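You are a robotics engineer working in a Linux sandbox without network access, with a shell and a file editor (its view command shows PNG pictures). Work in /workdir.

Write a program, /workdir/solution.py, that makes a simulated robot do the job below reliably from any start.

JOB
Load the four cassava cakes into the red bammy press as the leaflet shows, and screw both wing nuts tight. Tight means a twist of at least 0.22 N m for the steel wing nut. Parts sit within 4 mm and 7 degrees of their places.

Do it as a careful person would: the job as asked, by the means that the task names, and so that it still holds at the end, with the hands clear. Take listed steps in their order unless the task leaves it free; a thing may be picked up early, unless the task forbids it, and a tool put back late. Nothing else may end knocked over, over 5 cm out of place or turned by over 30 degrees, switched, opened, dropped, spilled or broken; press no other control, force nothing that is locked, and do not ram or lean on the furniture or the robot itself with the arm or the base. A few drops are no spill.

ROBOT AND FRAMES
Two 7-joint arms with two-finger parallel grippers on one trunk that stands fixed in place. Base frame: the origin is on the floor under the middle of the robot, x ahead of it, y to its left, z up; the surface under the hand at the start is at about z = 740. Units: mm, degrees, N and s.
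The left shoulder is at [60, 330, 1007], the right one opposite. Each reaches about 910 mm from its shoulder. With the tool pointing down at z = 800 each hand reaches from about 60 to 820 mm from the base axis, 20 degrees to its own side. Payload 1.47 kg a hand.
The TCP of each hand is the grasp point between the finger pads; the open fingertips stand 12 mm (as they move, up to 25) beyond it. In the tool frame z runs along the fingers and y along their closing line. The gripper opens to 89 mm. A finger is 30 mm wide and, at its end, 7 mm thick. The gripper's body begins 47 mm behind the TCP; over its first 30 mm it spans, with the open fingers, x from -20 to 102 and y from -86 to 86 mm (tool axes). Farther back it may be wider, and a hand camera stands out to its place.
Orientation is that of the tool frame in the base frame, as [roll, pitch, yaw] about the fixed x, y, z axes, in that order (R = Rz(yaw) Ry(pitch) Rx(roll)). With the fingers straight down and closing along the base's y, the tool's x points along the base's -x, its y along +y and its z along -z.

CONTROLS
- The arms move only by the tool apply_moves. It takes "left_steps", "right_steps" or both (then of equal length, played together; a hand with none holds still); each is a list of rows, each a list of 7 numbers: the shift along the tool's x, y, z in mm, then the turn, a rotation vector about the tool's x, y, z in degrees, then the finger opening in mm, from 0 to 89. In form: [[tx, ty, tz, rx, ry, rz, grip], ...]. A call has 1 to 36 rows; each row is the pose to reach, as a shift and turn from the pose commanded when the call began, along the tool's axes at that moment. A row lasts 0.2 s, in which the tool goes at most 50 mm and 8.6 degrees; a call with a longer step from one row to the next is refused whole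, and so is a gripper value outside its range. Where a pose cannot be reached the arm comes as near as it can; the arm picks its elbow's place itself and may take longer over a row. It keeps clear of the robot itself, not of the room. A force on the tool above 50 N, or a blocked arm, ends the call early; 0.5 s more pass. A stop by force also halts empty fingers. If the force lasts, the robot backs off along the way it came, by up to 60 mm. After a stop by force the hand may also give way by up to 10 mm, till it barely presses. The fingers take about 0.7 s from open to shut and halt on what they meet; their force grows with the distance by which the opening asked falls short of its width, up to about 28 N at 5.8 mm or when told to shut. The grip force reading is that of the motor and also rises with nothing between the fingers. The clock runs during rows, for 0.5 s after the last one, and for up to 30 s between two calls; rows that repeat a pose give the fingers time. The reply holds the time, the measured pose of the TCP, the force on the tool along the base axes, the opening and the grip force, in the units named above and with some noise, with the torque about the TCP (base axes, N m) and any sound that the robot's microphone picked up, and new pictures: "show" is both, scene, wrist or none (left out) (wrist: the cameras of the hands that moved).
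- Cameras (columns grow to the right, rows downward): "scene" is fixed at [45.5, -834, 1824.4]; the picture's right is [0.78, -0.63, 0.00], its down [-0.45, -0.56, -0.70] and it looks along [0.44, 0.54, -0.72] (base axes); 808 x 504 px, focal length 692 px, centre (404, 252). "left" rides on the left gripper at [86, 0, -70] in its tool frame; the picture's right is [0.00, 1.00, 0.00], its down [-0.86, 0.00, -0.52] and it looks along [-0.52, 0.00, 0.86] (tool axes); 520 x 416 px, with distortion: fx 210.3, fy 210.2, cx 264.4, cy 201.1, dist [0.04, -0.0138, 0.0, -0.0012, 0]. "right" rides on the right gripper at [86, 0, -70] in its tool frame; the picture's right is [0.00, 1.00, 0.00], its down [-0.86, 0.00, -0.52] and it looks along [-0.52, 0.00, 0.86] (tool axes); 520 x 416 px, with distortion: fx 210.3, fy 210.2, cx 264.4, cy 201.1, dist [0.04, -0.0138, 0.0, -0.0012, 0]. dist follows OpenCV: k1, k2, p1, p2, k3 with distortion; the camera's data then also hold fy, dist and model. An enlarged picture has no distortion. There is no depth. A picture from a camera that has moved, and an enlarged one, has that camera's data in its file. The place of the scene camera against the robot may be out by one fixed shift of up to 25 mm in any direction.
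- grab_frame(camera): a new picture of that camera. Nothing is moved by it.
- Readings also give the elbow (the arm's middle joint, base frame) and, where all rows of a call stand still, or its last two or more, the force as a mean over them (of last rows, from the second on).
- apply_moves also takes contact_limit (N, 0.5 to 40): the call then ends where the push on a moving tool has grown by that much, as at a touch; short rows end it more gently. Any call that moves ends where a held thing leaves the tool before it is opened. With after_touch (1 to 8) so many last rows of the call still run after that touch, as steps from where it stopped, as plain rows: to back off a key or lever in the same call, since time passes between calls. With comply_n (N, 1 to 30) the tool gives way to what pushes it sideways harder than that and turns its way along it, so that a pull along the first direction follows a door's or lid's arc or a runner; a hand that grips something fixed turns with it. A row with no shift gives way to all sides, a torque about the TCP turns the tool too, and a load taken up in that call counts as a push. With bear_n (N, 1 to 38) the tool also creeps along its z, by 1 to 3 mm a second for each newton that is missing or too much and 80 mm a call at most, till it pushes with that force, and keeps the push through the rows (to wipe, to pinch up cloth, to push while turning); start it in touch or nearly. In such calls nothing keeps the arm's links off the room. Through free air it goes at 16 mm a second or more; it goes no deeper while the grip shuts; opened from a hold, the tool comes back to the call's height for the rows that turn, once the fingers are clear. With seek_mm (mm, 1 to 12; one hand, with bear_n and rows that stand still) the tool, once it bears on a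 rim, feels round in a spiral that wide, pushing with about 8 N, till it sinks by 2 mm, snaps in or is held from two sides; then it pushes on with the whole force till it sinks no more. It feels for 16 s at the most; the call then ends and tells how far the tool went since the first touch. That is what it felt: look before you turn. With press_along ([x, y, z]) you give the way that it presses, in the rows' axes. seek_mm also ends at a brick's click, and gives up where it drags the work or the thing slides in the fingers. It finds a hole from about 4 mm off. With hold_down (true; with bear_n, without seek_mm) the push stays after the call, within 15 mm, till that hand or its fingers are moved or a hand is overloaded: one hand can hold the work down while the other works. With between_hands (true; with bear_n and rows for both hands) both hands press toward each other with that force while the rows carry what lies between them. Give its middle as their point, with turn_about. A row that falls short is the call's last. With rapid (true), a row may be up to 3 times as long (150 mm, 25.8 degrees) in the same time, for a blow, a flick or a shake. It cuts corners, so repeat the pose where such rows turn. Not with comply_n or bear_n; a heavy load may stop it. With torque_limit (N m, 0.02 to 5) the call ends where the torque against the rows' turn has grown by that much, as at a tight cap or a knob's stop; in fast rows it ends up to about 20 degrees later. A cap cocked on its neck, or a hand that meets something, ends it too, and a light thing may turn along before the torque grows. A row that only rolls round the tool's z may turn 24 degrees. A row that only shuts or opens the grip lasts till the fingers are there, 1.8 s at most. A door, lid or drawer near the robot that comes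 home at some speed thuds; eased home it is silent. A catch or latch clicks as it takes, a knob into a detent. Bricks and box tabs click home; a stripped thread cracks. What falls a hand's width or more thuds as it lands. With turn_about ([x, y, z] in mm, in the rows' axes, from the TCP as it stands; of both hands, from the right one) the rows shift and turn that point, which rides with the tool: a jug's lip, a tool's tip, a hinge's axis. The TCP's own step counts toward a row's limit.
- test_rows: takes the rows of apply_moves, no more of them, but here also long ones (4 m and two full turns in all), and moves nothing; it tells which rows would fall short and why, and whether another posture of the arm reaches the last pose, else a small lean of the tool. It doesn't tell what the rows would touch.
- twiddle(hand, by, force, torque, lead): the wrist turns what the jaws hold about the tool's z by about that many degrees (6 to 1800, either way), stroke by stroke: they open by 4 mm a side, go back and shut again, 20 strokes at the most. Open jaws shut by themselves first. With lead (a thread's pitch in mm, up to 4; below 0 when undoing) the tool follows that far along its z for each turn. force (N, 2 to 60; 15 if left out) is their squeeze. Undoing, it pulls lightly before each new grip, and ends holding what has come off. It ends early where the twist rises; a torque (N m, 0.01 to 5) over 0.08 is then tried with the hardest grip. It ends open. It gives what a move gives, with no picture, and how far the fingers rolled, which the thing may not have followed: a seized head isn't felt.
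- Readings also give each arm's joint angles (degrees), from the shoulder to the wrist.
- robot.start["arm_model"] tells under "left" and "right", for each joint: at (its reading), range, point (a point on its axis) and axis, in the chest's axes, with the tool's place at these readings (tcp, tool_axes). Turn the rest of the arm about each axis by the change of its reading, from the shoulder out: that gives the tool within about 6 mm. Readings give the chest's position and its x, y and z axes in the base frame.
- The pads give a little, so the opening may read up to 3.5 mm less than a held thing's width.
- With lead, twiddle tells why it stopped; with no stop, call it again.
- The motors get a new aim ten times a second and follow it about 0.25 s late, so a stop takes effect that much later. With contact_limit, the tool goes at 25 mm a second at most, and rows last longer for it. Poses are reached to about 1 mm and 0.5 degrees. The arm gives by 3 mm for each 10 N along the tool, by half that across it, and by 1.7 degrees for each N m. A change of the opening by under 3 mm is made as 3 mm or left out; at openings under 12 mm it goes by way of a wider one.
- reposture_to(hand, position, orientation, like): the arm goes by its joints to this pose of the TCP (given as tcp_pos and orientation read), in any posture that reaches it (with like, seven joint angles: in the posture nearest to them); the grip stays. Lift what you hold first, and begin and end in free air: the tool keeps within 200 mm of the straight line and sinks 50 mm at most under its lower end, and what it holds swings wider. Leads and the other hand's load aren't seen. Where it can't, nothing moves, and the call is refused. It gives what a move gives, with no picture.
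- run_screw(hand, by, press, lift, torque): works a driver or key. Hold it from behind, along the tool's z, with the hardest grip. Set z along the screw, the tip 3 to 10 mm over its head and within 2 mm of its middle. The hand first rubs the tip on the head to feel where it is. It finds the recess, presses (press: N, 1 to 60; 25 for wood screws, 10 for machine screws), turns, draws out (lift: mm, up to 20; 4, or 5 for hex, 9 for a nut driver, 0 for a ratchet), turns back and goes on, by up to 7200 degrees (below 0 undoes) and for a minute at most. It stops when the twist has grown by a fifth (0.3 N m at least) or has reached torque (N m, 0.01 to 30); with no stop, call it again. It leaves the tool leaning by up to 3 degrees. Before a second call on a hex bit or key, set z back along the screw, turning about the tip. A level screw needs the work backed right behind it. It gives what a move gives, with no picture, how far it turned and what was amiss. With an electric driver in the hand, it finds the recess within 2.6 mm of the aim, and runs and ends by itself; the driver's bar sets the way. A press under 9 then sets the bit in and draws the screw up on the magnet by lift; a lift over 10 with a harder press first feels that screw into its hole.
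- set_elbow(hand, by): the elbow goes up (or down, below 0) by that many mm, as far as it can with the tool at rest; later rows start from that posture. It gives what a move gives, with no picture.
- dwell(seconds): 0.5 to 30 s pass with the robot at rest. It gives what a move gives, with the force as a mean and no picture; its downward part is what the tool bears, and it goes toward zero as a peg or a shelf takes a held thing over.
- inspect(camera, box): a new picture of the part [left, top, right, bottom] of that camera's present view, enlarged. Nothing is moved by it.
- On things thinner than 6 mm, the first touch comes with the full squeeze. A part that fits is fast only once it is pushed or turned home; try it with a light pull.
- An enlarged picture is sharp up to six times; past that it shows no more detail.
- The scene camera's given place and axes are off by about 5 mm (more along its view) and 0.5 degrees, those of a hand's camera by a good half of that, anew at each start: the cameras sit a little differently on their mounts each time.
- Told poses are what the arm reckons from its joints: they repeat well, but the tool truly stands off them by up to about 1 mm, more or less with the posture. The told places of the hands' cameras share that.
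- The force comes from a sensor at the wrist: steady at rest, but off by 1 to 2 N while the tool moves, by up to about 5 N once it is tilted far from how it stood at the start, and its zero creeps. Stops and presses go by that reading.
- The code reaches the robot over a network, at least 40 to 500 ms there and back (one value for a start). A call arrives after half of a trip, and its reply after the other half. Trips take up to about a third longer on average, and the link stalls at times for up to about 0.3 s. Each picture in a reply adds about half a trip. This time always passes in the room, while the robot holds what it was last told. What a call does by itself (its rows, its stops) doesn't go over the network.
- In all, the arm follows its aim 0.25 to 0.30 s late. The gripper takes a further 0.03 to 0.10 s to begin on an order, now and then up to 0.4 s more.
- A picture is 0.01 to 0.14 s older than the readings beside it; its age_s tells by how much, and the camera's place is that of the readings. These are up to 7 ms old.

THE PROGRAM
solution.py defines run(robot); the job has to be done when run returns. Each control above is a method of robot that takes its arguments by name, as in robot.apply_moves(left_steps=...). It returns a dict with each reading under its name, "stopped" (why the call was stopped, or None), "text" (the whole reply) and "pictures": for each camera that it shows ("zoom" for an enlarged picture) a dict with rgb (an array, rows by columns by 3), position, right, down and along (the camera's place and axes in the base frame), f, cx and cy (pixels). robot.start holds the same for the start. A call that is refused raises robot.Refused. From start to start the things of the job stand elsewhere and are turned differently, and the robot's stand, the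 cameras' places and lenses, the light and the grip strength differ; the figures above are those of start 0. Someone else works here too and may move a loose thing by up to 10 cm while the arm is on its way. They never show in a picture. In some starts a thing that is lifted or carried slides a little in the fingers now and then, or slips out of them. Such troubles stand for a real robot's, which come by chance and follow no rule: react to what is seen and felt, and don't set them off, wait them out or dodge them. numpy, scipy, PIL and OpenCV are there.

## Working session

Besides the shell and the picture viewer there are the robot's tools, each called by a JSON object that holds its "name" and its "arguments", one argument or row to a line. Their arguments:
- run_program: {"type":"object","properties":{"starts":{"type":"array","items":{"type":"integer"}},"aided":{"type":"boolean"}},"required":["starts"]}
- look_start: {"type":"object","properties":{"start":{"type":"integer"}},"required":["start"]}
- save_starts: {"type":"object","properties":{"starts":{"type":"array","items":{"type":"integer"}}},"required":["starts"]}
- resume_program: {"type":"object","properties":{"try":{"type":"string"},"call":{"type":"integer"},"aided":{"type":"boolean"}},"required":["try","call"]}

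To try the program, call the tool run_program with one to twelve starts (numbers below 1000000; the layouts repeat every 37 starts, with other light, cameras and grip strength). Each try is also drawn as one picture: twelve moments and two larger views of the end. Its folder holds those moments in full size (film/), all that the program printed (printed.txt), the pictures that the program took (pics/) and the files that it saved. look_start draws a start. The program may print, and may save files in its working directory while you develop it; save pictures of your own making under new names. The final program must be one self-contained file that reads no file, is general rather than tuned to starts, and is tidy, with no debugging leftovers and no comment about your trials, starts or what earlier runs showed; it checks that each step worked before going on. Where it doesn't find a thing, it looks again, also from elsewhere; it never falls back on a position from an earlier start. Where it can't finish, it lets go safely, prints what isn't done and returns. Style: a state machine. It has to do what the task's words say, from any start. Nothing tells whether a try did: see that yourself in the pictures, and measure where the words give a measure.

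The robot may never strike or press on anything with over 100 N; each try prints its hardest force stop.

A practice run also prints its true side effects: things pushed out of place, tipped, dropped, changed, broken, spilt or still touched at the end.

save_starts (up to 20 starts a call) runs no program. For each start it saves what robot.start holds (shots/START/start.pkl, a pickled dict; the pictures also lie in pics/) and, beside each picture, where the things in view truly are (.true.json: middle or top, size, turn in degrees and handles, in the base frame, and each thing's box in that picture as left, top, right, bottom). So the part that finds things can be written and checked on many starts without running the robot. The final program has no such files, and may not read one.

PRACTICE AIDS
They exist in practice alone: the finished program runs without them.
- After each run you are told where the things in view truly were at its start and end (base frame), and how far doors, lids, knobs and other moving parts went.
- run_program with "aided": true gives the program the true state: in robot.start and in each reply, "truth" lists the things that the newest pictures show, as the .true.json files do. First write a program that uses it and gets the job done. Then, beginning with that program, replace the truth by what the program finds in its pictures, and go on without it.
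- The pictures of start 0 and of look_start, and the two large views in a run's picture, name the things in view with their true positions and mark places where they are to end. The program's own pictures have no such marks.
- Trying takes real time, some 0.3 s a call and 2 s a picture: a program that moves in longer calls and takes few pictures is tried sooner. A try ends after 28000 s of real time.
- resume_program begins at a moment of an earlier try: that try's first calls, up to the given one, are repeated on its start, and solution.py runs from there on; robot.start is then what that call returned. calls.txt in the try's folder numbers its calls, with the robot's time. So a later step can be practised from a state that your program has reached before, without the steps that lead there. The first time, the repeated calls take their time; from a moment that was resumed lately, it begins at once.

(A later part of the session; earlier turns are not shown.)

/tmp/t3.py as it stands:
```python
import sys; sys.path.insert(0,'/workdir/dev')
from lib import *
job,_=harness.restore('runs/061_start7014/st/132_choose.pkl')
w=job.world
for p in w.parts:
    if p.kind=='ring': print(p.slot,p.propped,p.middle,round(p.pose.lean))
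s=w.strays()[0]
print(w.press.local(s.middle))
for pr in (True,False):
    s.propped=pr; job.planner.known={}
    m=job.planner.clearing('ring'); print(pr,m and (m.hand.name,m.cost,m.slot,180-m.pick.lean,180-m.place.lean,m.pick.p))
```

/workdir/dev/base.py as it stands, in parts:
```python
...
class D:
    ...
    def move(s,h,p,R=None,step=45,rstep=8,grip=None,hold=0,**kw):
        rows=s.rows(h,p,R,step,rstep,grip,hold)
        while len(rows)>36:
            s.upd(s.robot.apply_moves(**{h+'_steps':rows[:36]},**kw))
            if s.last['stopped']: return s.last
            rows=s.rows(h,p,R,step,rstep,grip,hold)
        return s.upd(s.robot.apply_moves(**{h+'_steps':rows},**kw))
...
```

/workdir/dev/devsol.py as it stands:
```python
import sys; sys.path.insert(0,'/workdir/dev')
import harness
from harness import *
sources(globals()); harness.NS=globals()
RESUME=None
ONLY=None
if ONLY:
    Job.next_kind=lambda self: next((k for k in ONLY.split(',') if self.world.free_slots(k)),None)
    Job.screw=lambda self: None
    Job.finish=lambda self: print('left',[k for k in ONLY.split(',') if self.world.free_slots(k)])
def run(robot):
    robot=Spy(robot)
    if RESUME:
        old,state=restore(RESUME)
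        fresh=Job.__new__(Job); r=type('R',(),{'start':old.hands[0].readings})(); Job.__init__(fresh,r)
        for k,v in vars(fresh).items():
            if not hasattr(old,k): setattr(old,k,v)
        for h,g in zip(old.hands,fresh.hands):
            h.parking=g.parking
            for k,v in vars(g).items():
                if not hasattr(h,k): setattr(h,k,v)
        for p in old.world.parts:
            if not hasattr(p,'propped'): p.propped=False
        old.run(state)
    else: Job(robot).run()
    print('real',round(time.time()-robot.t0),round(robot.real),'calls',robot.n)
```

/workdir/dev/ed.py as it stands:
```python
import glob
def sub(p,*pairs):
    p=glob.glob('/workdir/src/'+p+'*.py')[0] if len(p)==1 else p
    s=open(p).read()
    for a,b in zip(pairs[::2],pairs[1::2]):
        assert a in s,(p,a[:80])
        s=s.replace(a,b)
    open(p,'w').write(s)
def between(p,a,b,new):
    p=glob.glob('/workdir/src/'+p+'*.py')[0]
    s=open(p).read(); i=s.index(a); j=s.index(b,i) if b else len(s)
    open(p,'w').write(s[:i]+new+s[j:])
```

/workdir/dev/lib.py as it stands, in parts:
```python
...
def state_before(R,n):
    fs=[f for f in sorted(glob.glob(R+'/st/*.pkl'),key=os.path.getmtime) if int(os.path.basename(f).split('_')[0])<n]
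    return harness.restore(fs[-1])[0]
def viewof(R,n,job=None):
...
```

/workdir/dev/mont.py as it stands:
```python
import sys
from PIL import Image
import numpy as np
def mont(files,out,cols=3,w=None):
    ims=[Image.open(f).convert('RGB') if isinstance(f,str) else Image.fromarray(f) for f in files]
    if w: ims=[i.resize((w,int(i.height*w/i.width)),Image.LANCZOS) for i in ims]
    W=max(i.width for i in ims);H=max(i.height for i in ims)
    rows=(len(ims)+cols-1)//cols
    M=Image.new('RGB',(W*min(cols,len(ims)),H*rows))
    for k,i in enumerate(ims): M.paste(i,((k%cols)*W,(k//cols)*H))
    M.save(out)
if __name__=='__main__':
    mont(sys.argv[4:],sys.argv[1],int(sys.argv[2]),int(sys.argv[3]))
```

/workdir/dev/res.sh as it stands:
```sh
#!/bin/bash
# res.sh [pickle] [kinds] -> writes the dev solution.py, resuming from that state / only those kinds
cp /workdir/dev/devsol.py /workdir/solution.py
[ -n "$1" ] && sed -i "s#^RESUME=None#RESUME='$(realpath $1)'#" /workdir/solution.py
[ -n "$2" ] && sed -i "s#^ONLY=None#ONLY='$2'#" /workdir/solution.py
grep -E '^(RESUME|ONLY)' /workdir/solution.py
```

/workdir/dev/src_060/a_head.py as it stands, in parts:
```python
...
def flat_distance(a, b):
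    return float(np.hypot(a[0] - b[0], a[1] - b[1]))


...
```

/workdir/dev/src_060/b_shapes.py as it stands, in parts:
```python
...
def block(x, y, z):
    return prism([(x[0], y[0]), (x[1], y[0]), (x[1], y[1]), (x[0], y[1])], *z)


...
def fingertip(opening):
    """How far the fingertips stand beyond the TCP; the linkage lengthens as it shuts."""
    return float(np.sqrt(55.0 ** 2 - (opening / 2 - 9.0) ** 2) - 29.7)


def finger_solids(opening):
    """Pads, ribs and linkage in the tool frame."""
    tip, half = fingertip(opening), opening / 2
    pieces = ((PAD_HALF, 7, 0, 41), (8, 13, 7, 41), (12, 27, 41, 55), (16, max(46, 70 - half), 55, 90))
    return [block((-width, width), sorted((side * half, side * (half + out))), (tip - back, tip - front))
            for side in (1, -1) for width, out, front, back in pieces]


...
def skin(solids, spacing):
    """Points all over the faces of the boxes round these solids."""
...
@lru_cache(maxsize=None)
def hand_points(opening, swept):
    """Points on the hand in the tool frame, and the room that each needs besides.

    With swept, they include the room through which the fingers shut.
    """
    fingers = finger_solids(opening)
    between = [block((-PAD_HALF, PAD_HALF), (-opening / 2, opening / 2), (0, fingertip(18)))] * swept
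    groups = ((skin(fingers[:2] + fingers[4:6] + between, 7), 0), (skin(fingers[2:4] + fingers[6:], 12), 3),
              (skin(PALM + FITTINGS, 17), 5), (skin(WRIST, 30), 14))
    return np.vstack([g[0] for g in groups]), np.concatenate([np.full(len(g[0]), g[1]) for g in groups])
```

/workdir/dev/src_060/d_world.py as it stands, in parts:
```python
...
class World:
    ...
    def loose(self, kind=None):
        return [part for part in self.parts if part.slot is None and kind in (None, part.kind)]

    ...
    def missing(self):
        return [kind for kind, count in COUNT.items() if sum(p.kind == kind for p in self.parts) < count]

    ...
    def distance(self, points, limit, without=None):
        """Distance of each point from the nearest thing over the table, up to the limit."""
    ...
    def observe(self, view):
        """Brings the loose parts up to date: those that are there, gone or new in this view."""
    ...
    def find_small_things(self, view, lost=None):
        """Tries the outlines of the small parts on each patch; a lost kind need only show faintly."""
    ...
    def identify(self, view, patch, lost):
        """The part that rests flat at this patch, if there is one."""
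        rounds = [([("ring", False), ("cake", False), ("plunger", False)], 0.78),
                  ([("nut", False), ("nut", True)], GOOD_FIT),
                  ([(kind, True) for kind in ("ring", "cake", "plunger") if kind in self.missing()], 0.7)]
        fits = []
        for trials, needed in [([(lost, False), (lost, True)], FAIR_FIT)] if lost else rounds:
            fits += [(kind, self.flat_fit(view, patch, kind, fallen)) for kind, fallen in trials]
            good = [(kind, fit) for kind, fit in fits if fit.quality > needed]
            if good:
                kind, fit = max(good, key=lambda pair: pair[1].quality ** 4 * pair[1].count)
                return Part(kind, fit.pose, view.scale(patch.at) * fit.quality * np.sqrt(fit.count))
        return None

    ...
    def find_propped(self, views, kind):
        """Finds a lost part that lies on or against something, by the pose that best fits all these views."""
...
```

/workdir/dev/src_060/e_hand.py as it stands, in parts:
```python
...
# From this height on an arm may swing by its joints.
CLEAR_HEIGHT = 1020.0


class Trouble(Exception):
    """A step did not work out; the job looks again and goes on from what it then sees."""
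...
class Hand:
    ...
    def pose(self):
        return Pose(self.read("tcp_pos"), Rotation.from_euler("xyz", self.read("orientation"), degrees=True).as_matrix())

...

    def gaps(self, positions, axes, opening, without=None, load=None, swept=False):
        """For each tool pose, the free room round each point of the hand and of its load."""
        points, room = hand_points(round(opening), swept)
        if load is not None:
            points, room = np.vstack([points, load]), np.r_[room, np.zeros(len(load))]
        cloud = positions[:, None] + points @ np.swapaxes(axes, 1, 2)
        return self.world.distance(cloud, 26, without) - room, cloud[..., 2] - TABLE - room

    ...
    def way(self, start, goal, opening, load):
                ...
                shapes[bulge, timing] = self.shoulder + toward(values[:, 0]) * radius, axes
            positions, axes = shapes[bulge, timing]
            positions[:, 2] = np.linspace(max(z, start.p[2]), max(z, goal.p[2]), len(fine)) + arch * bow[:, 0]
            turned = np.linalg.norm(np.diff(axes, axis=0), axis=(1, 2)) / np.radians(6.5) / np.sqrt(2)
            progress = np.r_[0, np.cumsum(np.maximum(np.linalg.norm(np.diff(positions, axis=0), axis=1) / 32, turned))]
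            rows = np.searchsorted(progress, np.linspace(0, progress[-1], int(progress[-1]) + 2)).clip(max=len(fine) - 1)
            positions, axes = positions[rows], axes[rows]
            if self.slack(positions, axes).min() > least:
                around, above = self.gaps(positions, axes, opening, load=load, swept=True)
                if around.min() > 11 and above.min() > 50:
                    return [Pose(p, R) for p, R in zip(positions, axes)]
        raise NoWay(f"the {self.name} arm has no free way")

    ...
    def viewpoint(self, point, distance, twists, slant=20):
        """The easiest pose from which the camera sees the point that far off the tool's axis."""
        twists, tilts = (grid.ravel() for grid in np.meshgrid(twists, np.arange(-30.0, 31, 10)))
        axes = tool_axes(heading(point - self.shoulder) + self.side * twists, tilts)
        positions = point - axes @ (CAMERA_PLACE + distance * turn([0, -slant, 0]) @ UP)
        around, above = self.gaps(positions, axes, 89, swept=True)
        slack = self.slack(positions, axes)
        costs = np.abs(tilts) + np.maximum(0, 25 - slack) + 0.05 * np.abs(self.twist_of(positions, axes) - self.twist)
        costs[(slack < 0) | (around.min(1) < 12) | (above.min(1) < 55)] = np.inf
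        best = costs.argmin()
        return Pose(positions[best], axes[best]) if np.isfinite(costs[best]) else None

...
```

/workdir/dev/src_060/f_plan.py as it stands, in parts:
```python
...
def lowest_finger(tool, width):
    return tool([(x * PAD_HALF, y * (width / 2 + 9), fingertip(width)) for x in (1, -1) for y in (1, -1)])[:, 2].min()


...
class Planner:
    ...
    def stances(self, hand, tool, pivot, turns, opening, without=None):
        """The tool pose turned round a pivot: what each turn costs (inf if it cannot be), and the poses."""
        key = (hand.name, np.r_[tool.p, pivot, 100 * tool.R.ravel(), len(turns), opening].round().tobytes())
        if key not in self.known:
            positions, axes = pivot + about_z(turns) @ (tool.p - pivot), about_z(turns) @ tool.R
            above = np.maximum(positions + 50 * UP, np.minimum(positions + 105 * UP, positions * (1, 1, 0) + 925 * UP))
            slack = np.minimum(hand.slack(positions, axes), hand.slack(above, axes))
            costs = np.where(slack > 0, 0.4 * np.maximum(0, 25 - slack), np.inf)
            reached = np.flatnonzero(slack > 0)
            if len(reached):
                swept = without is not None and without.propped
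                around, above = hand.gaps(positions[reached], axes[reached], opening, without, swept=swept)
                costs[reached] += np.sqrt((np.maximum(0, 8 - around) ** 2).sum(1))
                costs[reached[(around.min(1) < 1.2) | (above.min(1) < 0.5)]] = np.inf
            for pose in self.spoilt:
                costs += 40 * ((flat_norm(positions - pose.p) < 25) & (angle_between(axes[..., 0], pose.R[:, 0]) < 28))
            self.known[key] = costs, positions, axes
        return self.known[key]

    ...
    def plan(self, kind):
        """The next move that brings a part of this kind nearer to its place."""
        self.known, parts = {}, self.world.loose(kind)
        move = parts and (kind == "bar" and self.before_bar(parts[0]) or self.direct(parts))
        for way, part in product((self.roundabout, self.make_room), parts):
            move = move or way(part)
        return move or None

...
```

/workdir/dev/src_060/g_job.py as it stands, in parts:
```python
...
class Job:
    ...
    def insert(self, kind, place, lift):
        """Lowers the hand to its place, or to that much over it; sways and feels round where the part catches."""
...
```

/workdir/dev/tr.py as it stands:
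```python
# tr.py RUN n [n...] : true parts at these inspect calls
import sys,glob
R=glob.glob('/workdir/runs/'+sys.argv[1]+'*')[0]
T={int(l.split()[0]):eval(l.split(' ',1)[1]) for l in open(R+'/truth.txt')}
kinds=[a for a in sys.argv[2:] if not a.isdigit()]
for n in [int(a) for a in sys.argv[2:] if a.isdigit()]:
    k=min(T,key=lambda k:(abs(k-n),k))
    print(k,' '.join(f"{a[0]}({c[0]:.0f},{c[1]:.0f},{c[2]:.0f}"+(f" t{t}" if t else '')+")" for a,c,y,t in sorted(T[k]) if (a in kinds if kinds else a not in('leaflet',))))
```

```bash
cd /workdir && cat > /tmp/e1.py <<'E'
import sys; sys.path.insert(0,'/workdir/dev')
from ed import *
sub('b','def hand_points(opening, swept):','def hand_points(opening, stroke):',
'    With swept, they include the room through which the fingers shut.','    They include the room through which each finger goes as it shuts by the stroke.',
'''    fingers = finger_solids(opening)
    between = [block((-PAD_HALF, PAD_HALF), (-opening / 2, opening / 2), (0, fingertip(18)))] * swept
''','''    fingers, span = finger_solids(opening), np.array([max(0, opening / 2 - stroke), opening / 2])
    between = [block((-PAD_HALF, PAD_HALF), sorted(side * span), (0, fingertip(18))) for side in (1, -1) if stroke]
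''')
sub('e','without=None, load=None, swept=False):','without=None, load=None, stroke=0):','hand_points(round(opening), swept)','hand_points(round(opening), stroke)',
'load=load, swept=True)','load=load, stroke=WHOLE_STROKE)','89, swept=True)','89, stroke=WHOLE_STROKE)',
'CLEAR_HEIGHT = 1020.0\n','CLEAR_HEIGHT = 1020.0\n# How far each finger can move.\nWHOLE_STROKE = 45\n')
sub('f','''                swept = without is not None and without.propped
''','''                stroke = 8 if without is not None and without.propped else 0
''','without, swept=swept)','without, stroke=stroke)')
sub('d','''        fits = []
        for trials, needed in [([(lost, False), (lost, True)], FAIR_FIT)] if lost else rounds:
''','''        if lost:
            # Close to other things a round part may lean, and then a flat outline also fits it fairly.
            crowded = lost != "nut" and self.distance(patch.at[None], 60)[0] < SHAPES[lost].size
            rounds = [([(lost, False), (lost, True)], 0.7 if crowded else FAIR_FIT)]
        fits = []
        for trials, needed in rounds:
''')
E
python /tmp/e1.py && python /tmp/t3.py && cat > /tmp/t4.py <<'E'
import sys; sys.path.insert(0,'/workdir/dev')
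from lib import *
import lib
lib.note=lambda *a:None
for R,ns,c in (('runs/061_start7012',(172,193,196),(568,-176,762)),('runs/061_start7012',(202,193,196),(568,-176,762))):
    j=state_before(R,ns[0]); w=j.world; vs=[viewof(R,n,j) for n in ns]
    w.parts=[p for p in w.parts if not(p.kind=='cake' and p.slot is None and flat_distance(p.middle,c)<40)]
    print(w.missing())
    for v in vs: w.observe(v); w.find_small_things(v,'cake'); print(w.missing())
    if w.missing(): w.find_propped(vs,'cake')
    for p in w.loose('cake'): print(p.middle,p.pose.lean,p.propped)
    m=j.planner.plan('cake'); print(m and (m.hand.name,m.cost,m.slot,180-m.pick.lean,180-m.place.lean,m.pick.p,m.width,lowest_finger(m.pick,m.width)))
E
python /tmp/t4.py; grep -E '^\[[0-9]+\] (==|#)' runs/061_start7021/log.txt | awk '{n=substr($1,2)+0; if(n>=130 && n<275) print substr($0,1,150)}' | grep -E 'TROUBLE|move|missing|== (search|survey)|False' | head -50
```

```text
2 False [629.09  -4.37 778.  ] 0
1 False [628.48 -70.31 778.  ] 0
None True [627.6  119.14 778.  ] 0
0 False [ 627.55 -135.17  778.  ] 0
[156.02   0.78  38.  ]
True ('left', np.float64(21.146576638033054), None, np.float64(30.000000000198497), np.float64(30.000000000198497), array([631.93, 125.72, 797.67]))
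False ('left', np.float64(32.65366259701821), 3, np.float64(30.000000000198497), np.float64(30.00714779949098), array([623.97, 126.1 , 797.67]))
['cake']
['cake']
['cake']
['cake']
[ 568.14 -177.03  762.91] 54.88607849351066 True
('left', np.float64(53.148985980641605), None, np.float64(38.000000000146684), np.float64(13.000000000496385), array([ 556.7 , -176.83,  778.05]), 42, np.float64(749.3053145731961))
['cake']
['cake']
['cake']
['cake']
[ 568.27 -177.13  762.67] 55.20213524732626 True
('left', np.float64(56.26845747256758), None, np.float64(45.000000000114596), np.float64(12.000000000539131), array([ 556.05, -176.88,  777.28]), 42, np.float64(749.0152300660732))
[143] # move cake right 0 16 [ 634.33 -442.21  755.  ] 0 tilt 0 0
[160] # move cake right 1 16 [ 555.33 -453.94  755.  ] 0 tilt 0 0
[171] # TROUBLE left the tool
[174] == search real 372
[176] # missing ['cake']
[178] # missing []
[178] # move cake right 3 17 [ 564.84 -532.69  755.  ] 0 tilt 0 0
[188] # TROUBLE left the tool
[191] == search real 404
[193] # missing []
[193] # move cake right 1 19 [ 535.71 -450.07  755.  ] 0 tilt 10 10
[209] # move cake right 2 16 [ 643.9  -523.02  755.  ] 0 tilt 0 0
[226] == survey real 471
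[249] # missing [] p[466 -20]0 n[690  89]89 p[751 166]0 p[ 665 -176]0 p[ 398 -280]0 n[ 701 -339]0 b[ 402 -123]0 c[ 534 -280]0
[249] # move cake left None 50 [ 533.87 -279.92  751.  ] 0 tilt 45 45
[254] # pick shift [0 0 0] False
[254] == search real 572
[256] # missing ['cake']
[258] # missing []
[258] # move cake right None 208 [ 532.97 -276.5   761.11] 86 tilt 5 53
[262] # pick shift [0 0 0] False
[262] == search real 602
[264] # missing []
[264] # move cake right None 153 [ 531.99 -274.97  761.1 ] 88 tilt 10 53
[266] # pick shift [0 0 0] False
[266] == search real 620
[268] # missing []
[268] # move cake right None 194 [ 532.38 -274.45  761.06] 92 tilt 10 53
[270] # pick shift [0 0 0] False
[270] == search real 633
[272] # missing []
[272] # move cake right None 234 [ 532.26 -274.51  761.1 ] 92 tilt 10 53
[274] # pick shift [0 0 0] False
[274] == search real 650
```

```bash
cd /workdir; ls runs/061_start7012/st | awk -F_ '$1>135 && $1<175' | tr '\n' ' '; dev/res.sh runs/061_start7012/st/170_search.pkl ring,cake
```

```text
140_carry.pkl 141_set_in.pkl 144_release.pkl 147_check.pkl 148_choose.pkl 148_fetch.pkl 156_carry.pkl 159_recover.pkl 162_search.pkl 164_choose.pkl 164_fetch.pkl 166_search.pkl 168_choose.pkl 168_fetch.pkl 170_search.pkl 172_choose.pkl 172_fetch.pkl 174_search.pkl RESUME='/workdir/runs/061_start7012/st/170_search.pkl'
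ONLY='ring,cake'
```

{"name": "resume_program", "arguments": {
  "try": "061_start7012",
  "call": 170,
  "aided": true
}}

```text
start 7012: the program ran to its end; ended at 560 s after 48 calls; force stops 0; side effects: none; picture: runs/062_start7012/film.png
truly, at the start (base frame, mm): press ring middle [469.0, 89.0, 758.0], turned 125.0 degrees; cassava cake middle [604.0, -401.0, 755.0], turned -58.0 degrees; wooden plunger middle [726.0, 69.0, 760.0], turned -142.0 degrees; press ring middle [432.0, 170.0, 758.0], turned 104.0 degrees; cassava cake middle [647.0, -468.0, 755.0], turned -58.0 degrees; wooden plunger middle [727.0, -47.0, 760.0], turned -113.0 degrees; press ring middle [664.0, 232.0, 758.0], turned 172.0 degrees; cassava cake middle [672.0, -358.0, 755.0], turned -58.0 degrees; wooden plunger middle [756.0, -126.0, 760.0], turned -85.0 degrees; press ring middle [602.0, 121.0, 758.0], turned -101.0 degrees; cassava cake middle [715.0, -426.0, 755.0], turned -58.0 degrees; wooden plunger middle [435.0, -325.0, 760.0], turned -106.0 degrees; press bar middle [528.0, -106.0, 749.0], turned -90.0 degrees; steel wing nut middle [762.0, 174.0, 749.0], turned -82.0 degrees; steel wing nut middle [723.0, -251.0, 749.0], turned 140.0 degrees
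truly, at the end (base frame, mm): press ring middle [629.0, -73.0, 778.0], turned 105.0 degrees; cassava cake middle [629.0, -206.0, 771.0], turned -33.0 degrees; wooden plunger middle [726.0, 69.0, 760.0], turned -142.0 degrees; press ring middle [629.0, -205.0, 778.0], turned 63.0 degrees; cassava cake middle [627.0, -73.0, 771.0], turned -60.0 degrees; wooden plunger middle [727.0, -47.0, 760.0], turned -113.0 degrees; press ring middle [629.0, -7.0, 778.0], turned 157.0 degrees; cassava cake middle [628.0, -139.0, 771.0], turned -38.0 degrees; wooden plunger middle [756.0, -126.0, 760.0], turned -85.0 degrees; press ring middle [629.0, -140.0, 778.0], turned -121.0 degrees; cassava cake middle [628.0, -7.0, 771.0], turned -21.0 degrees; wooden plunger middle [435.0, -325.0, 760.0], turned -106.0 degrees; press bar middle [528.0, -106.0, 749.0], turned -90.0 degrees; steel wing nut middle [762.0, 174.0, 749.0], turned -82.0 degrees; steel wing nut middle [723.0, -251.0, 749.0], turned 140.0 degrees; leaflet middle [927.0, -106.0, 873.0], turned -90.0 degrees
left []
real 170 132 calls 218
```

```bash
cd /workdir && grep -E 'TROUBLE|# move|missing|== (search|survey)|False' runs/062_start7012/log.txt | cut -c1-140; ls runs/061_start7021/st | awk -F_ '$1>220 && $1<250' | tr '\n' ' '; dev/res.sh runs/061_start7021/st/226_survey.pkl ring,cake
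```

```text
[170] == search real 0
[172] # missing ['cake']
[174] # missing ['cake']
[177] # missing ['cake']
[177] # move cake left None 52 [ 567.78 -175.97  762.57] 54 tilt 45 8
[195] # move cake right 2 16 [382.9  -76.32 751.  ] 0 tilt 0 0
222_release.pkl 225_check.pkl 226_choose.pkl 226_survey.pkl 249_choose.pkl 249_fetch.pkl RESUME='/workdir/runs/061_start7021/st/226_survey.pkl'
ONLY='ring,cake'
```

{"name": "resume_program", "arguments": {
  "try": "061_start7021",
  "call": 226,
  "aided": true
}}

```text
start 7021: the program ran to its end; ended at 679 s after 69 calls; force stops 0; side effects: none; picture: runs/063_start7021/film.png
truly, at the start (base frame, mm): press ring middle [425.0, 64.0, 758.0], turned 3.0 degrees; cassava cake middle [555.0, -454.0, 755.0], turned -83.0 degrees; wooden plunger middle [755.0, 161.0, 760.0], turned -115.0 degrees; press ring middle [529.0, 133.0, 758.0], turned 163.0 degrees; cassava cake middle [564.0, -533.0, 755.0], turned -83.0 degrees; wooden plunger middle [469.0, -25.0, 760.0], turned 13.0 degrees; press ring middle [671.0, 182.0, 758.0], turned 55.0 degrees; cassava cake middle [634.0, -444.0, 755.0], turned -83.0 degrees; wooden plunger middle [667.0, -178.0, 760.0], turned -116.0 degrees; press ring middle [712.0, 255.0, 758.0], turned -49.0 degrees; cassava cake middle [644.0, -524.0, 755.0], turned -83.0 degrees; wooden plunger middle [400.0, -282.0, 760.0], turned 55.0 degrees; press bar middle [406.0, -126.0, 749.0], turned 138.0 degrees; steel wing nut middle [695.0, 86.0, 749.0], turned -95.0 degrees; steel wing nut middle [702.0, -340.0, 751.0], turned -96.0 degrees
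truly, at the end (base frame, mm): press ring middle [594.0, -241.0, 778.0], turned -20.0 degrees; cassava cake middle [592.0, -44.0, 771.0], turned -105.0 degrees; wooden plunger middle [755.0, 161.0, 760.0], turned -115.0 degrees; press ring middle [593.0, -174.0, 778.0], turned 143.0 degrees; cassava cake middle [594.0, -174.0, 771.0], turned -34.0 degrees; wooden plunger middle [469.0, -25.0, 760.0], turned 13.0 degrees; press ring middle [593.0, -43.0, 778.0], turned 21.0 degrees; cassava cake middle [595.0, -242.0, 771.0], turned -66.0 degrees; wooden plunger middle [667.0, -178.0, 760.0], turned -116.0 degrees; press ring middle [593.0, -109.0, 778.0], turned -80.0 degrees; cassava cake middle [595.0, -110.0, 771.0], turned -38.0 degrees; wooden plunger middle [400.0, -282.0, 760.0], turned 55.0 degrees; press bar middle [405.0, -126.0, 749.0], turned 138.0 degrees; steel wing nut middle [695.0, 86.0, 749.0], turned -95.0 degrees; steel wing nut middle [702.0, -340.0, 751.0], turned -96.0 degrees; leaflet middle [878.0, -75.0, 873.0], turned -98.0 degrees
left []
real 187 145 calls 295
```

```bash
cd /workdir && grep -E 'TROUBLE|# move|missing|== (search|survey)|False' runs/063_start7021/log.txt | cut -c1-140; dev/res.sh runs/061_start7014/st/073_search.pkl ring
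```

```text
[226] == survey real 0
[249] # missing [] p[466 -21]0 n[691  88]92 p[752 166]0 p[ 665 -176]0 p[ 398 -280]0 n[ 701 -339]0 b[ 404 -125]0 c[ 531 -275]88
[249] # move cake right None 143 [ 531.07 -274.59  761.14] 88 tilt 0 58
[251] # pick shift [0 0 0] False
[251] == search real 62
[253] # missing ['cake']
[255] # missing ['cake']
[258] # missing ['cake']
[258] # move cake left None 121 [ 531.61 -274.45  762.06] 50 tilt 38 12
[276] # move cake right 3 16 [415.77  99.77 751.  ] 0 tilt 0 0
RESUME='/workdir/runs/061_start7014/st/073_search.pkl'
ONLY='ring'
```

{"name": "resume_program", "arguments": {
  "try": "061_start7014",
  "call": 73,
  "aided": true
}}

```text
start 7014: the program ran to its end; ended at 340 s after 64 calls; force stops 0; side effects: none; picture: runs/064_start7014/film.png
truly, at the start (base frame, mm): press ring middle [523.0, 328.0, 758.0], turned -143.0 degrees; cassava cake middle [559.0, -328.0, 755.0], turned -59.0 degrees; wooden plunger middle [754.0, 226.0, 760.0], turned -177.0 degrees; press ring middle [546.0, 230.0, 758.0], turned -82.0 degrees; cassava cake middle [600.0, -397.0, 755.0], turned -59.0 degrees; wooden plunger middle [698.0, 100.0, 760.0], turned -69.0 degrees; press ring middle [677.0, 332.0, 758.0], turned 37.0 degrees; cassava cake middle [627.0, -287.0, 755.0], turned -59.0 degrees; wooden plunger middle [762.0, -101.0, 760.0], turned -115.0 degrees; press ring middle [658.0, 204.0, 758.0], turned -109.0 degrees; cassava cake middle [668.0, -356.0, 755.0], turned -59.0 degrees; wooden plunger middle [738.0, -159.0, 760.0], turned -113.0 degrees; press bar middle [391.0, 26.0, 749.0], turned -120.0 degrees; steel wing nut middle [624.0, 284.0, 749.0], turned -91.0 degrees; steel wing nut middle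 [749.0, -247.0, 751.0], turned -109.0 degrees
truly, at the end (base frame, mm): press ring middle [629.0, -135.0, 778.0], turned -105.0 degrees; cassava cake middle [559.0, -328.0, 755.0], turned -59.0 degrees; wooden plunger middle [754.0, 226.0, 760.0], turned -177.0 degrees; press ring middle [628.0, -3.0, 778.0], turned -102.0 degrees; cassava cake middle [600.0, -397.0, 755.0], turned -59.0 degrees; wooden plunger middle [698.0, 100.0, 760.0], turned -69.0 degrees; press ring middle [629.0, 63.0, 778.0], turned -4.0 degrees; cassava cake middle [627.0, -287.0, 755.0], turned -59.0 degrees; wooden plunger middle [762.0, -101.0, 760.0], turned -115.0 degrees; press ring middle [628.0, -69.0, 778.0], turned -133.0 degrees; cassava cake middle [668.0, -356.0, 755.0], turned -59.0 degrees; wooden plunger middle [738.0, -159.0, 760.0], turned -113.0 degrees; press bar middle [391.0, 26.0, 749.0], turned -120.0 degrees; steel wing nut middle [624.0, 284.0, 749.0], turned -91.0 degrees; steel wing nut middle [749.0, -247.0, 751.0], turned -109.0 degrees; leaflet middle [927.0, -35.0, 873.0], turned -90.0 degrees
Step 'fetch' did not work out: the fingers met something on their way to the ring
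Step 'fetch' did not work out: the fingers missed the ring
left []
real 184 133 calls 137
```

```bash
cd /workdir && grep -v -E 'propped|target|in slot' runs/064_start7014/log.txt | cut -c1-210 | sed -n 8,62p
```

```text
[78] l apply 15  t186 [623.0, 67.5, 906.0] [179.9, 0.1, -45.3] F [0.2, -0.5, -0.4] op 89.0 88.3 0.1 q [16, 33, 12, 82, -7, 66, -16] 
[79] l inspect [117, 46, 407, 278]
[79] # missing ['ring']
[79] == choose real 46
[79] # move ring left None 22 [626.86 119.19 777.77] 0 tilt 5 5
[79] == fetch real 51
[80] l apply 9  t219 [627.9, 119.0, 863.4] [-179.7, 5.1, -64.0] F [0.1, -0.4, -0.2] op 65.0 64.3 0.1 q [12, 35, 12, 85, -12, 64, -36] 
[81] l inspect [119, 72, 409, 304]
[81] # pick shift [ 0.58 -0.17  0.  ] [ 0. -0. -0.] gap 0.6
[82] l apply 3  t222 [628.3, 117.9, 836.4] [179.9, 4.7, -64.5] F [0.1, -0.3, -0.3] op 65.0 64.3 0.1 q [12, 37, 12, 86, -12, 61, -36] 
[83] l apply 11 {'contact_limit': 6} t224 [627.7, 118.3, 802.9] [179.9, 4.7, -64.0] F [-0.2, 0.3, 0.6] op 65.0 64.3 0.0 q [12, 40, 12, 88, -13, 57, -35] stopped in row 11 (left hand): the force on the tool chan
[83] # TROUBLE the fingers met something on their way to the ring
[83] == recover real 73
[84] l apply 1  t226 [627.7, 117.8, 802.9] [-179.8, 5.1, -64.0] F [0.2, -0.6, -0.3] op 77.0 76.5 0.0 q [13, 40, 12, 88, -13, 57, -35] 
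[85] l apply 8  t228 [627.4, 117.9, 871.8] [-179.8, 5.1, -64.0] F [0.4, -0.4, -0.4] op 77.0 76.5 0.1 q [12, 35, 12, 84, -12, 66, -36] 
[85] == choose real 76
[85] # move ring right None 23 [627.44 119.02 778.  ] 0 tilt 30 30
[85] == fetch real 83
[86] l apply 21  t240 [560.5, 580.4, 1056.8] [179.9, 0.1, -63.4] F [0.1, -0.3, -0.3] op 77.0 76.5 0.1 q [-27, 17, 1, 81, 0, 82, -90] 
[87] r apply 29  t247 [620.6, 122.1, 866.9] [-179.9, 29.9, 155.7] F [0.0, 0.1, -0.3] op 65.0 64.6 0.0 q [41, 50, 10, 65, -42, 62, -90] 
[88] r inspect [97, 21, 427, 285]
[88] # pick shift [-1.58  1.19  0.  ] [0. 0. 0.] gap 5.2
[89] r apply 3  t250 [618.9, 124.2, 840.6] [-180.0, 29.9, 155.7] F [0.1, 0.0, -0.2] op 65.0 64.6 0.0 q [41, 52, 9, 66, -42, 59, -88] 
[90] r apply 2  t251 [618.8, 122.9, 839.4] [-180.0, 30.4, 156.1] F [0.1, -0.1, -0.3] op 65.0 64.6 0.1 q [41, 52, 9, 67, -43, 58, -88] 
[91] r apply 11 {'contact_limit': 6} t254 [618.3, 123.2, 796.8] [180.0, 29.9, 155.6] F [0.0, 0.0, -0.2] op 65.0 64.6 0.1 q [41, 56, 8, 66, -44, 55, -85] 
[92] r apply 3  t255 [618.2, 123.5, 798.0] [180.0, 29.9, 155.6] F [0.3, -0.1, -0.2] op 42.0 50.9 27.6 q [41, 56, 8, 66, -44, 56, -86] 
[92] == carry real 103
[93] r apply 22  t261 [473.0, -63.1, 826.6] [180.0, 30.0, 146.0] F [0.0, 0.0, -0.7] op 42.0 50.9 27.5 q [34, 14, 9, 128, -50, 42, -65] 
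[93] == set_down real 109
[94] r inspect [147, 132, 377, 316]
[94] # held 0.87 181 [-0.22 -0.59  0.4 ] lean 0.2
[95] r apply 5  t263 [472.1, -62.5, 785.2] [180.0, 30.0, 146.0] F [0.1, 0.1, -0.6] op 42.0 50.9 27.5 q [34, 20, 7, 127, -56, 39, -58] 
[96] r apply 8 {'contact_limit': 3} t266 [472.3, -62.2, 778.0] [-180.0, 30.0, 145.9] F [0.2, 0.1, -0.1] op 42.0 50.9 27.6 q [34, 21, 7, 127, -57, 38, -57] stopped in row 8 (right hand): the force on the tool ch
[96] == release real 114
[97] r apply 1  t267 [472.3, -62.1, 777.9] [180.0, 30.0, 145.4] F [0.1, -0.1, -0.2] op 59.0 58.9 0.0 q [34, 21, 7, 127, -57, 39, -57] 
[98] r apply 9  t270 [472.3, -62.6, 838.4] [-180.0, 30.0, 145.5] F [0.1, -0.1, -0.4] op 59.0 58.9 0.1 q [33, 13, 10, 127, -49, 44, -66] 
[98] == check real 117
[99] r inspect [97, 31, 427, 295]
[99] == choose real 118
[99] # move ring right 0 13 [479.   -67.87 758.  ] 0 tilt 0 0
[99] == fetch real 118
[100] r apply 7  t272 [479.5, -66.7, 843.2] [179.9, 0.1, 136.2] F [0.2, -0.1, -0.2] op 65.0 64.6 0.1 q [17, 15, 15, 121, -6, 45, -100] 
[101] r inspect [120, 84, 400, 308]
[101] # pick shift [0.04 0.1  0.  ] [-0. -0.  0.] gap 12.0
[102] r apply 3  t274 [478.2, -68.4, 813.9] [180.0, -0.3, 136.2] F [0.0, -0.1, -0.2] op 65.0 64.6 0.0 q [17, 18, 15, 122, -6, 41, -100] 
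[103] r apply 2  t275 [479.5, -67.8, 815.0] [180.0, -0.2, 136.3] F [-0.1, -0.1, -0.3] op 65.0 64.6 0.0 q [17, 18, 15, 122, -7, 41, -100] 
[104] r apply 11 {'contact_limit': 6} t278 [479.1, -67.8, 772.8] [179.8, 0.2, 136.2] F [0.1, 0.0, -0.1] op 65.0 64.6 0.1 q [18, 23, 14, 123, -10, 35, -97] 
[105] r apply 3  t280 [479.1, -68.1, 772.6] [179.9, 0.2, 135.7] F [0.1, -0.1, 0.1] op 42.0 49.3 21.8 q [18, 23, 14, 123, -10, 35, -97] 
[105] == carry real 126
[106] r apply 15  t284 [629.2, -134.6, 825.7] [-179.9, 0.3, 120.4] F [0.1, -0.1, -0.6] op 42.0 49.3 22.0 q [12, 34, 9, 94, -7, 53, -97] 
[106] == set_in real 131
[107] r inspect [147, 149, 377, 333]
[107] # held 0.92 192 [-0.12 -0.76 -0.35] lean 0.3
[108] r apply 5  t286 [628.2, -135.1, 801.5] [179.8, -0.1, 120.4] F [0.0, -0.2, -0.5] op 42.0 49.3 22.5 q [11, 36, 9, 95, -7, 49, -97] 
[109] r apply 8 {'contact_limit': 4} t288 [629.0, -134.8, 792.4] [179.9, 0.3, 120.4] F [-1.0, -1.0, 2.6] op 42.0 49.3 22.1 q [12, 37, 9, 95, -8, 48, -97] 
```

```bash
cd /workdir && grep -E 'TROUBLE|# move|missing|== (search|survey)|pick shift' runs/064_start7014/log.txt | cut -c1-140 | tail -12; n=$(grep 'missed the ring' runs/064_start7014/log.txt | sed 's/^\[\([0-9]*\)\].*/\1/'); cut -c1-12 runs/064_start7014/truth.txt | tr '\n' ' '; python dev/tr.py 064_start7014 $((n-5)) $((n-4)) $((n-3)) $((n+3)) $((n+4)) ring
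```

```text
[83] # TROUBLE the fingers met something on their way to the ring
[85] # move ring right None 23 [627.44 119.02 778.  ] 0 tilt 30 30
[88] # pick shift [-1.58  1.19  0.  ] [0. 0. 0.] gap 5.2
[99] # move ring right 0 13 [479.   -67.87 758.  ] 0 tilt 0 0
[101] # pick shift [0.04 0.1  0.  ] [-0. -0.  0.] gap 12.0
[112] # move ring left 3 13 [676.91 331.01 758.  ] 0 tilt 0 0
[115] # pick shift [ 0.33 -0.64  0.  ] [0. 0. 0.] gap 12.0
[119] # TROUBLE the fingers missed the ring
[121] == search real 154
[123] # missing []
[123] # move ring left 3 15 [742.45 353.8  758.  ] 0 tilt 0 0
[125] # pick shift [ 0.33 -0.58  0.  ] [ 0. -0.  0.] gap 12.0
75 [('ring', 77 [('ring', 79 [('ring', 81 [('ring', 88 [('ring', 94 [('ring', 99 [('ring', 101 [('ring' 107 [('ring' 112 [('ring' 115 [('ring' 123 [('ring' 125 [('ring' 131 [('ring' 137 [('ring' 115 r(628,-69,778) r(628,-3,778) r(629,-135,778) r(677,332,758)
115 r(628,-69,778) r(628,-3,778) r(629,-135,778) r(677,332,758)
115 r(628,-69,778) r(628,-3,778) r(629,-135,778) r(677,332,758)
123 r(628,-69,778) r(628,-3,778) r(629,-135,778) r(742,355,758)
123 r(628,-69,778) r(628,-3,778) r(629,-135,778) r(742,355,758)
```

```bash
cd /workdir && python - <<'E'
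import sys; sys.path.insert(0,'/workdir/dev')
from ed import *
sub('b','(skin(PALM + FITTINGS, 17), 5), (skin(WRIST, 30), 14))','(skin(PALM, 12), 5), (skin(FITTINGS, 17), 5), (skin(WRIST, 30), 14))')
E
python /tmp/t3.py | tail -2; dev/res.sh; cat dev/sm.sh dev/odd.sh; python -c "
print([(s,s%37) for s in range(8000,8040)])"
```

```text
True ('left', np.float64(22.157266410830598), None, np.float64(30.000000000198497), np.float64(30.000000000198497), array([631.93, 125.72, 797.67]))
False ('left', np.float64(33.82254110000062), 3, np.float64(30.000000000198497), np.float64(30.00714779949098), array([623.97, 126.1 , 797.67]))
RESUME=None
ONLY=None
#!/bin/bash
# compact summary: moves, troubles, odd values
for d in /workdir/runs/$1*; do echo "== $d"; python - $d <<'P'
import sys,re
L=open(sys.argv[1]+'/log.txt').read().splitlines(); out=[]
for l in L:
    m=re.match(r'\[(\d+)\] (.*)',l)
    if not m: continue
    n,t=m.groups(); w=t.split()
    if t.startswith('# move'): out.append(f"\n{n} {w[2]} {w[3][0]}{w[4][0]} c{w[5]} "+re.sub(r'\.\d*|\s+(?=\s)','',t[t.index('['):t.index(']')+1]).replace('[ ','[')+' '+' '.join(t[t.index(']')+1:].split()).replace('tilt ','t'))
    elif t.startswith('# held'): 
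        v=[float(x) for x in t[t.index('[')+1:t.index(']')].split()]
        if float(w[2])<0.7 or max(map(abs,v))>3 or float(w[-1])>3: out.append(f"held@{n}:{w[2]},{[round(x) for x in v]},{w[-1]}")
    elif t.startswith('# target'):
        v=[float(x) for x in t[t.index('[')+1:t.index(']')].split()]
        if float(w[2])<0.6 or max(map(abs,v))>2: out.append(f"tgt@{n}:{w[2]},{[round(x,1) for x in v]}")
    elif t.startswith('# in slot'):
        if float(w[5])<0.75 or (w[3]=='cake' and float(w[5])<0.87): out.append(f"slot@{n}:{w[3]}{w[4]},{w[5]}")
    elif t.startswith('# pick shift'):
        v=[float(x) for x in t[t.index('[')+1:t.index(']')].split()]
        if max(map(abs,v))>3 or 'False' in t: out.append(f"pick@{n}:{[round(x) for x in v]}{'False' if 'False' in t else ''}")
    elif t.startswith('# lowered') or t.startswith('# sought'):
        v=[float(x) for x in t[t.index('[')+1:t.index(']')].split()]
        if v[2]>1.5 or 'sought' in t: out.append(f"{w[1]}@{n}{[round(x,1) for x in v]}")
    elif t.startswith('# missing'): out.append(f"\n{n} "+t[2:t.index(']')+1])
    elif t.startswith('# nut'): 
        if float(w[3])<0.75: out.append(f"nutq@{n}:{w[3]}")
    elif t.startswith('# turned'): out.append(f"turn@{n}:{w[2]}/{w[4]}{w[5][0]}")
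    elif t.startswith('# calibrated'):
        if w[3]!='True': out.append(t)
    elif t.startswith(('# stud','# wiggled','# TROUBLE','REFUSED','# new goal','# nudged','# set down','# LIMIT')): out.append(f"@{n} {t.lstrip('# ')[:110]};")
    elif t.startswith('==') and w[1] in('search','nudge','review'): out.append(f"{w[1].upper()}@{n}")
    if 'SOUND' in t: out.append(f"@{n} "+t[t.index('SOUND'):][:80])
    if ' repos ' in t: out.append('untangle')
print(' '.join(out))
P
done
#!/bin/bash
# only the lines of sm.sh with something odd in them
/workdir/dev/sm.sh $1 | grep -vE '^[0-9]+ (ring|cake|plunger|nut) [lr][0-9] c[0-9]+ \[[^]]*\] [0-9] t[0-9]+ [0-9]+ *(untangle *)*$' | grep -vE '^(untangle *)*$' | sed -E 's/untangle//g; s/stopped in row ([0-9]+) \((left|right) hand\): the held thing left[^;]*;[^;]*;/LEFT r\1;/; s/ +/ /g'
[(8000, 8), (8001, 9), (8002, 10), (8003, 11), (8004, 12), (8005, 13), (8006, 14), (8007, 15), (8008, 16), (8009, 17), (8010, 18), (8011, 19), (8012, 20), (8013, 21), (8014, 22), (8015, 23), (8016, 24), (8017, 25), (8018, 26), (8019, 27), (8020, 28), (8021, 29), (8022, 30), (8023, 31), (8024, 32), (8025, 33), (8026, 34), (8027, 35), (8028, 36), (8029, 0), (8030, 1), (8031, 2), (8032, 3), (8033, 4), (8034, 5), (8035, 6), (8036, 7), (8037, 8), (8038, 9), (8039, 10)]
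```

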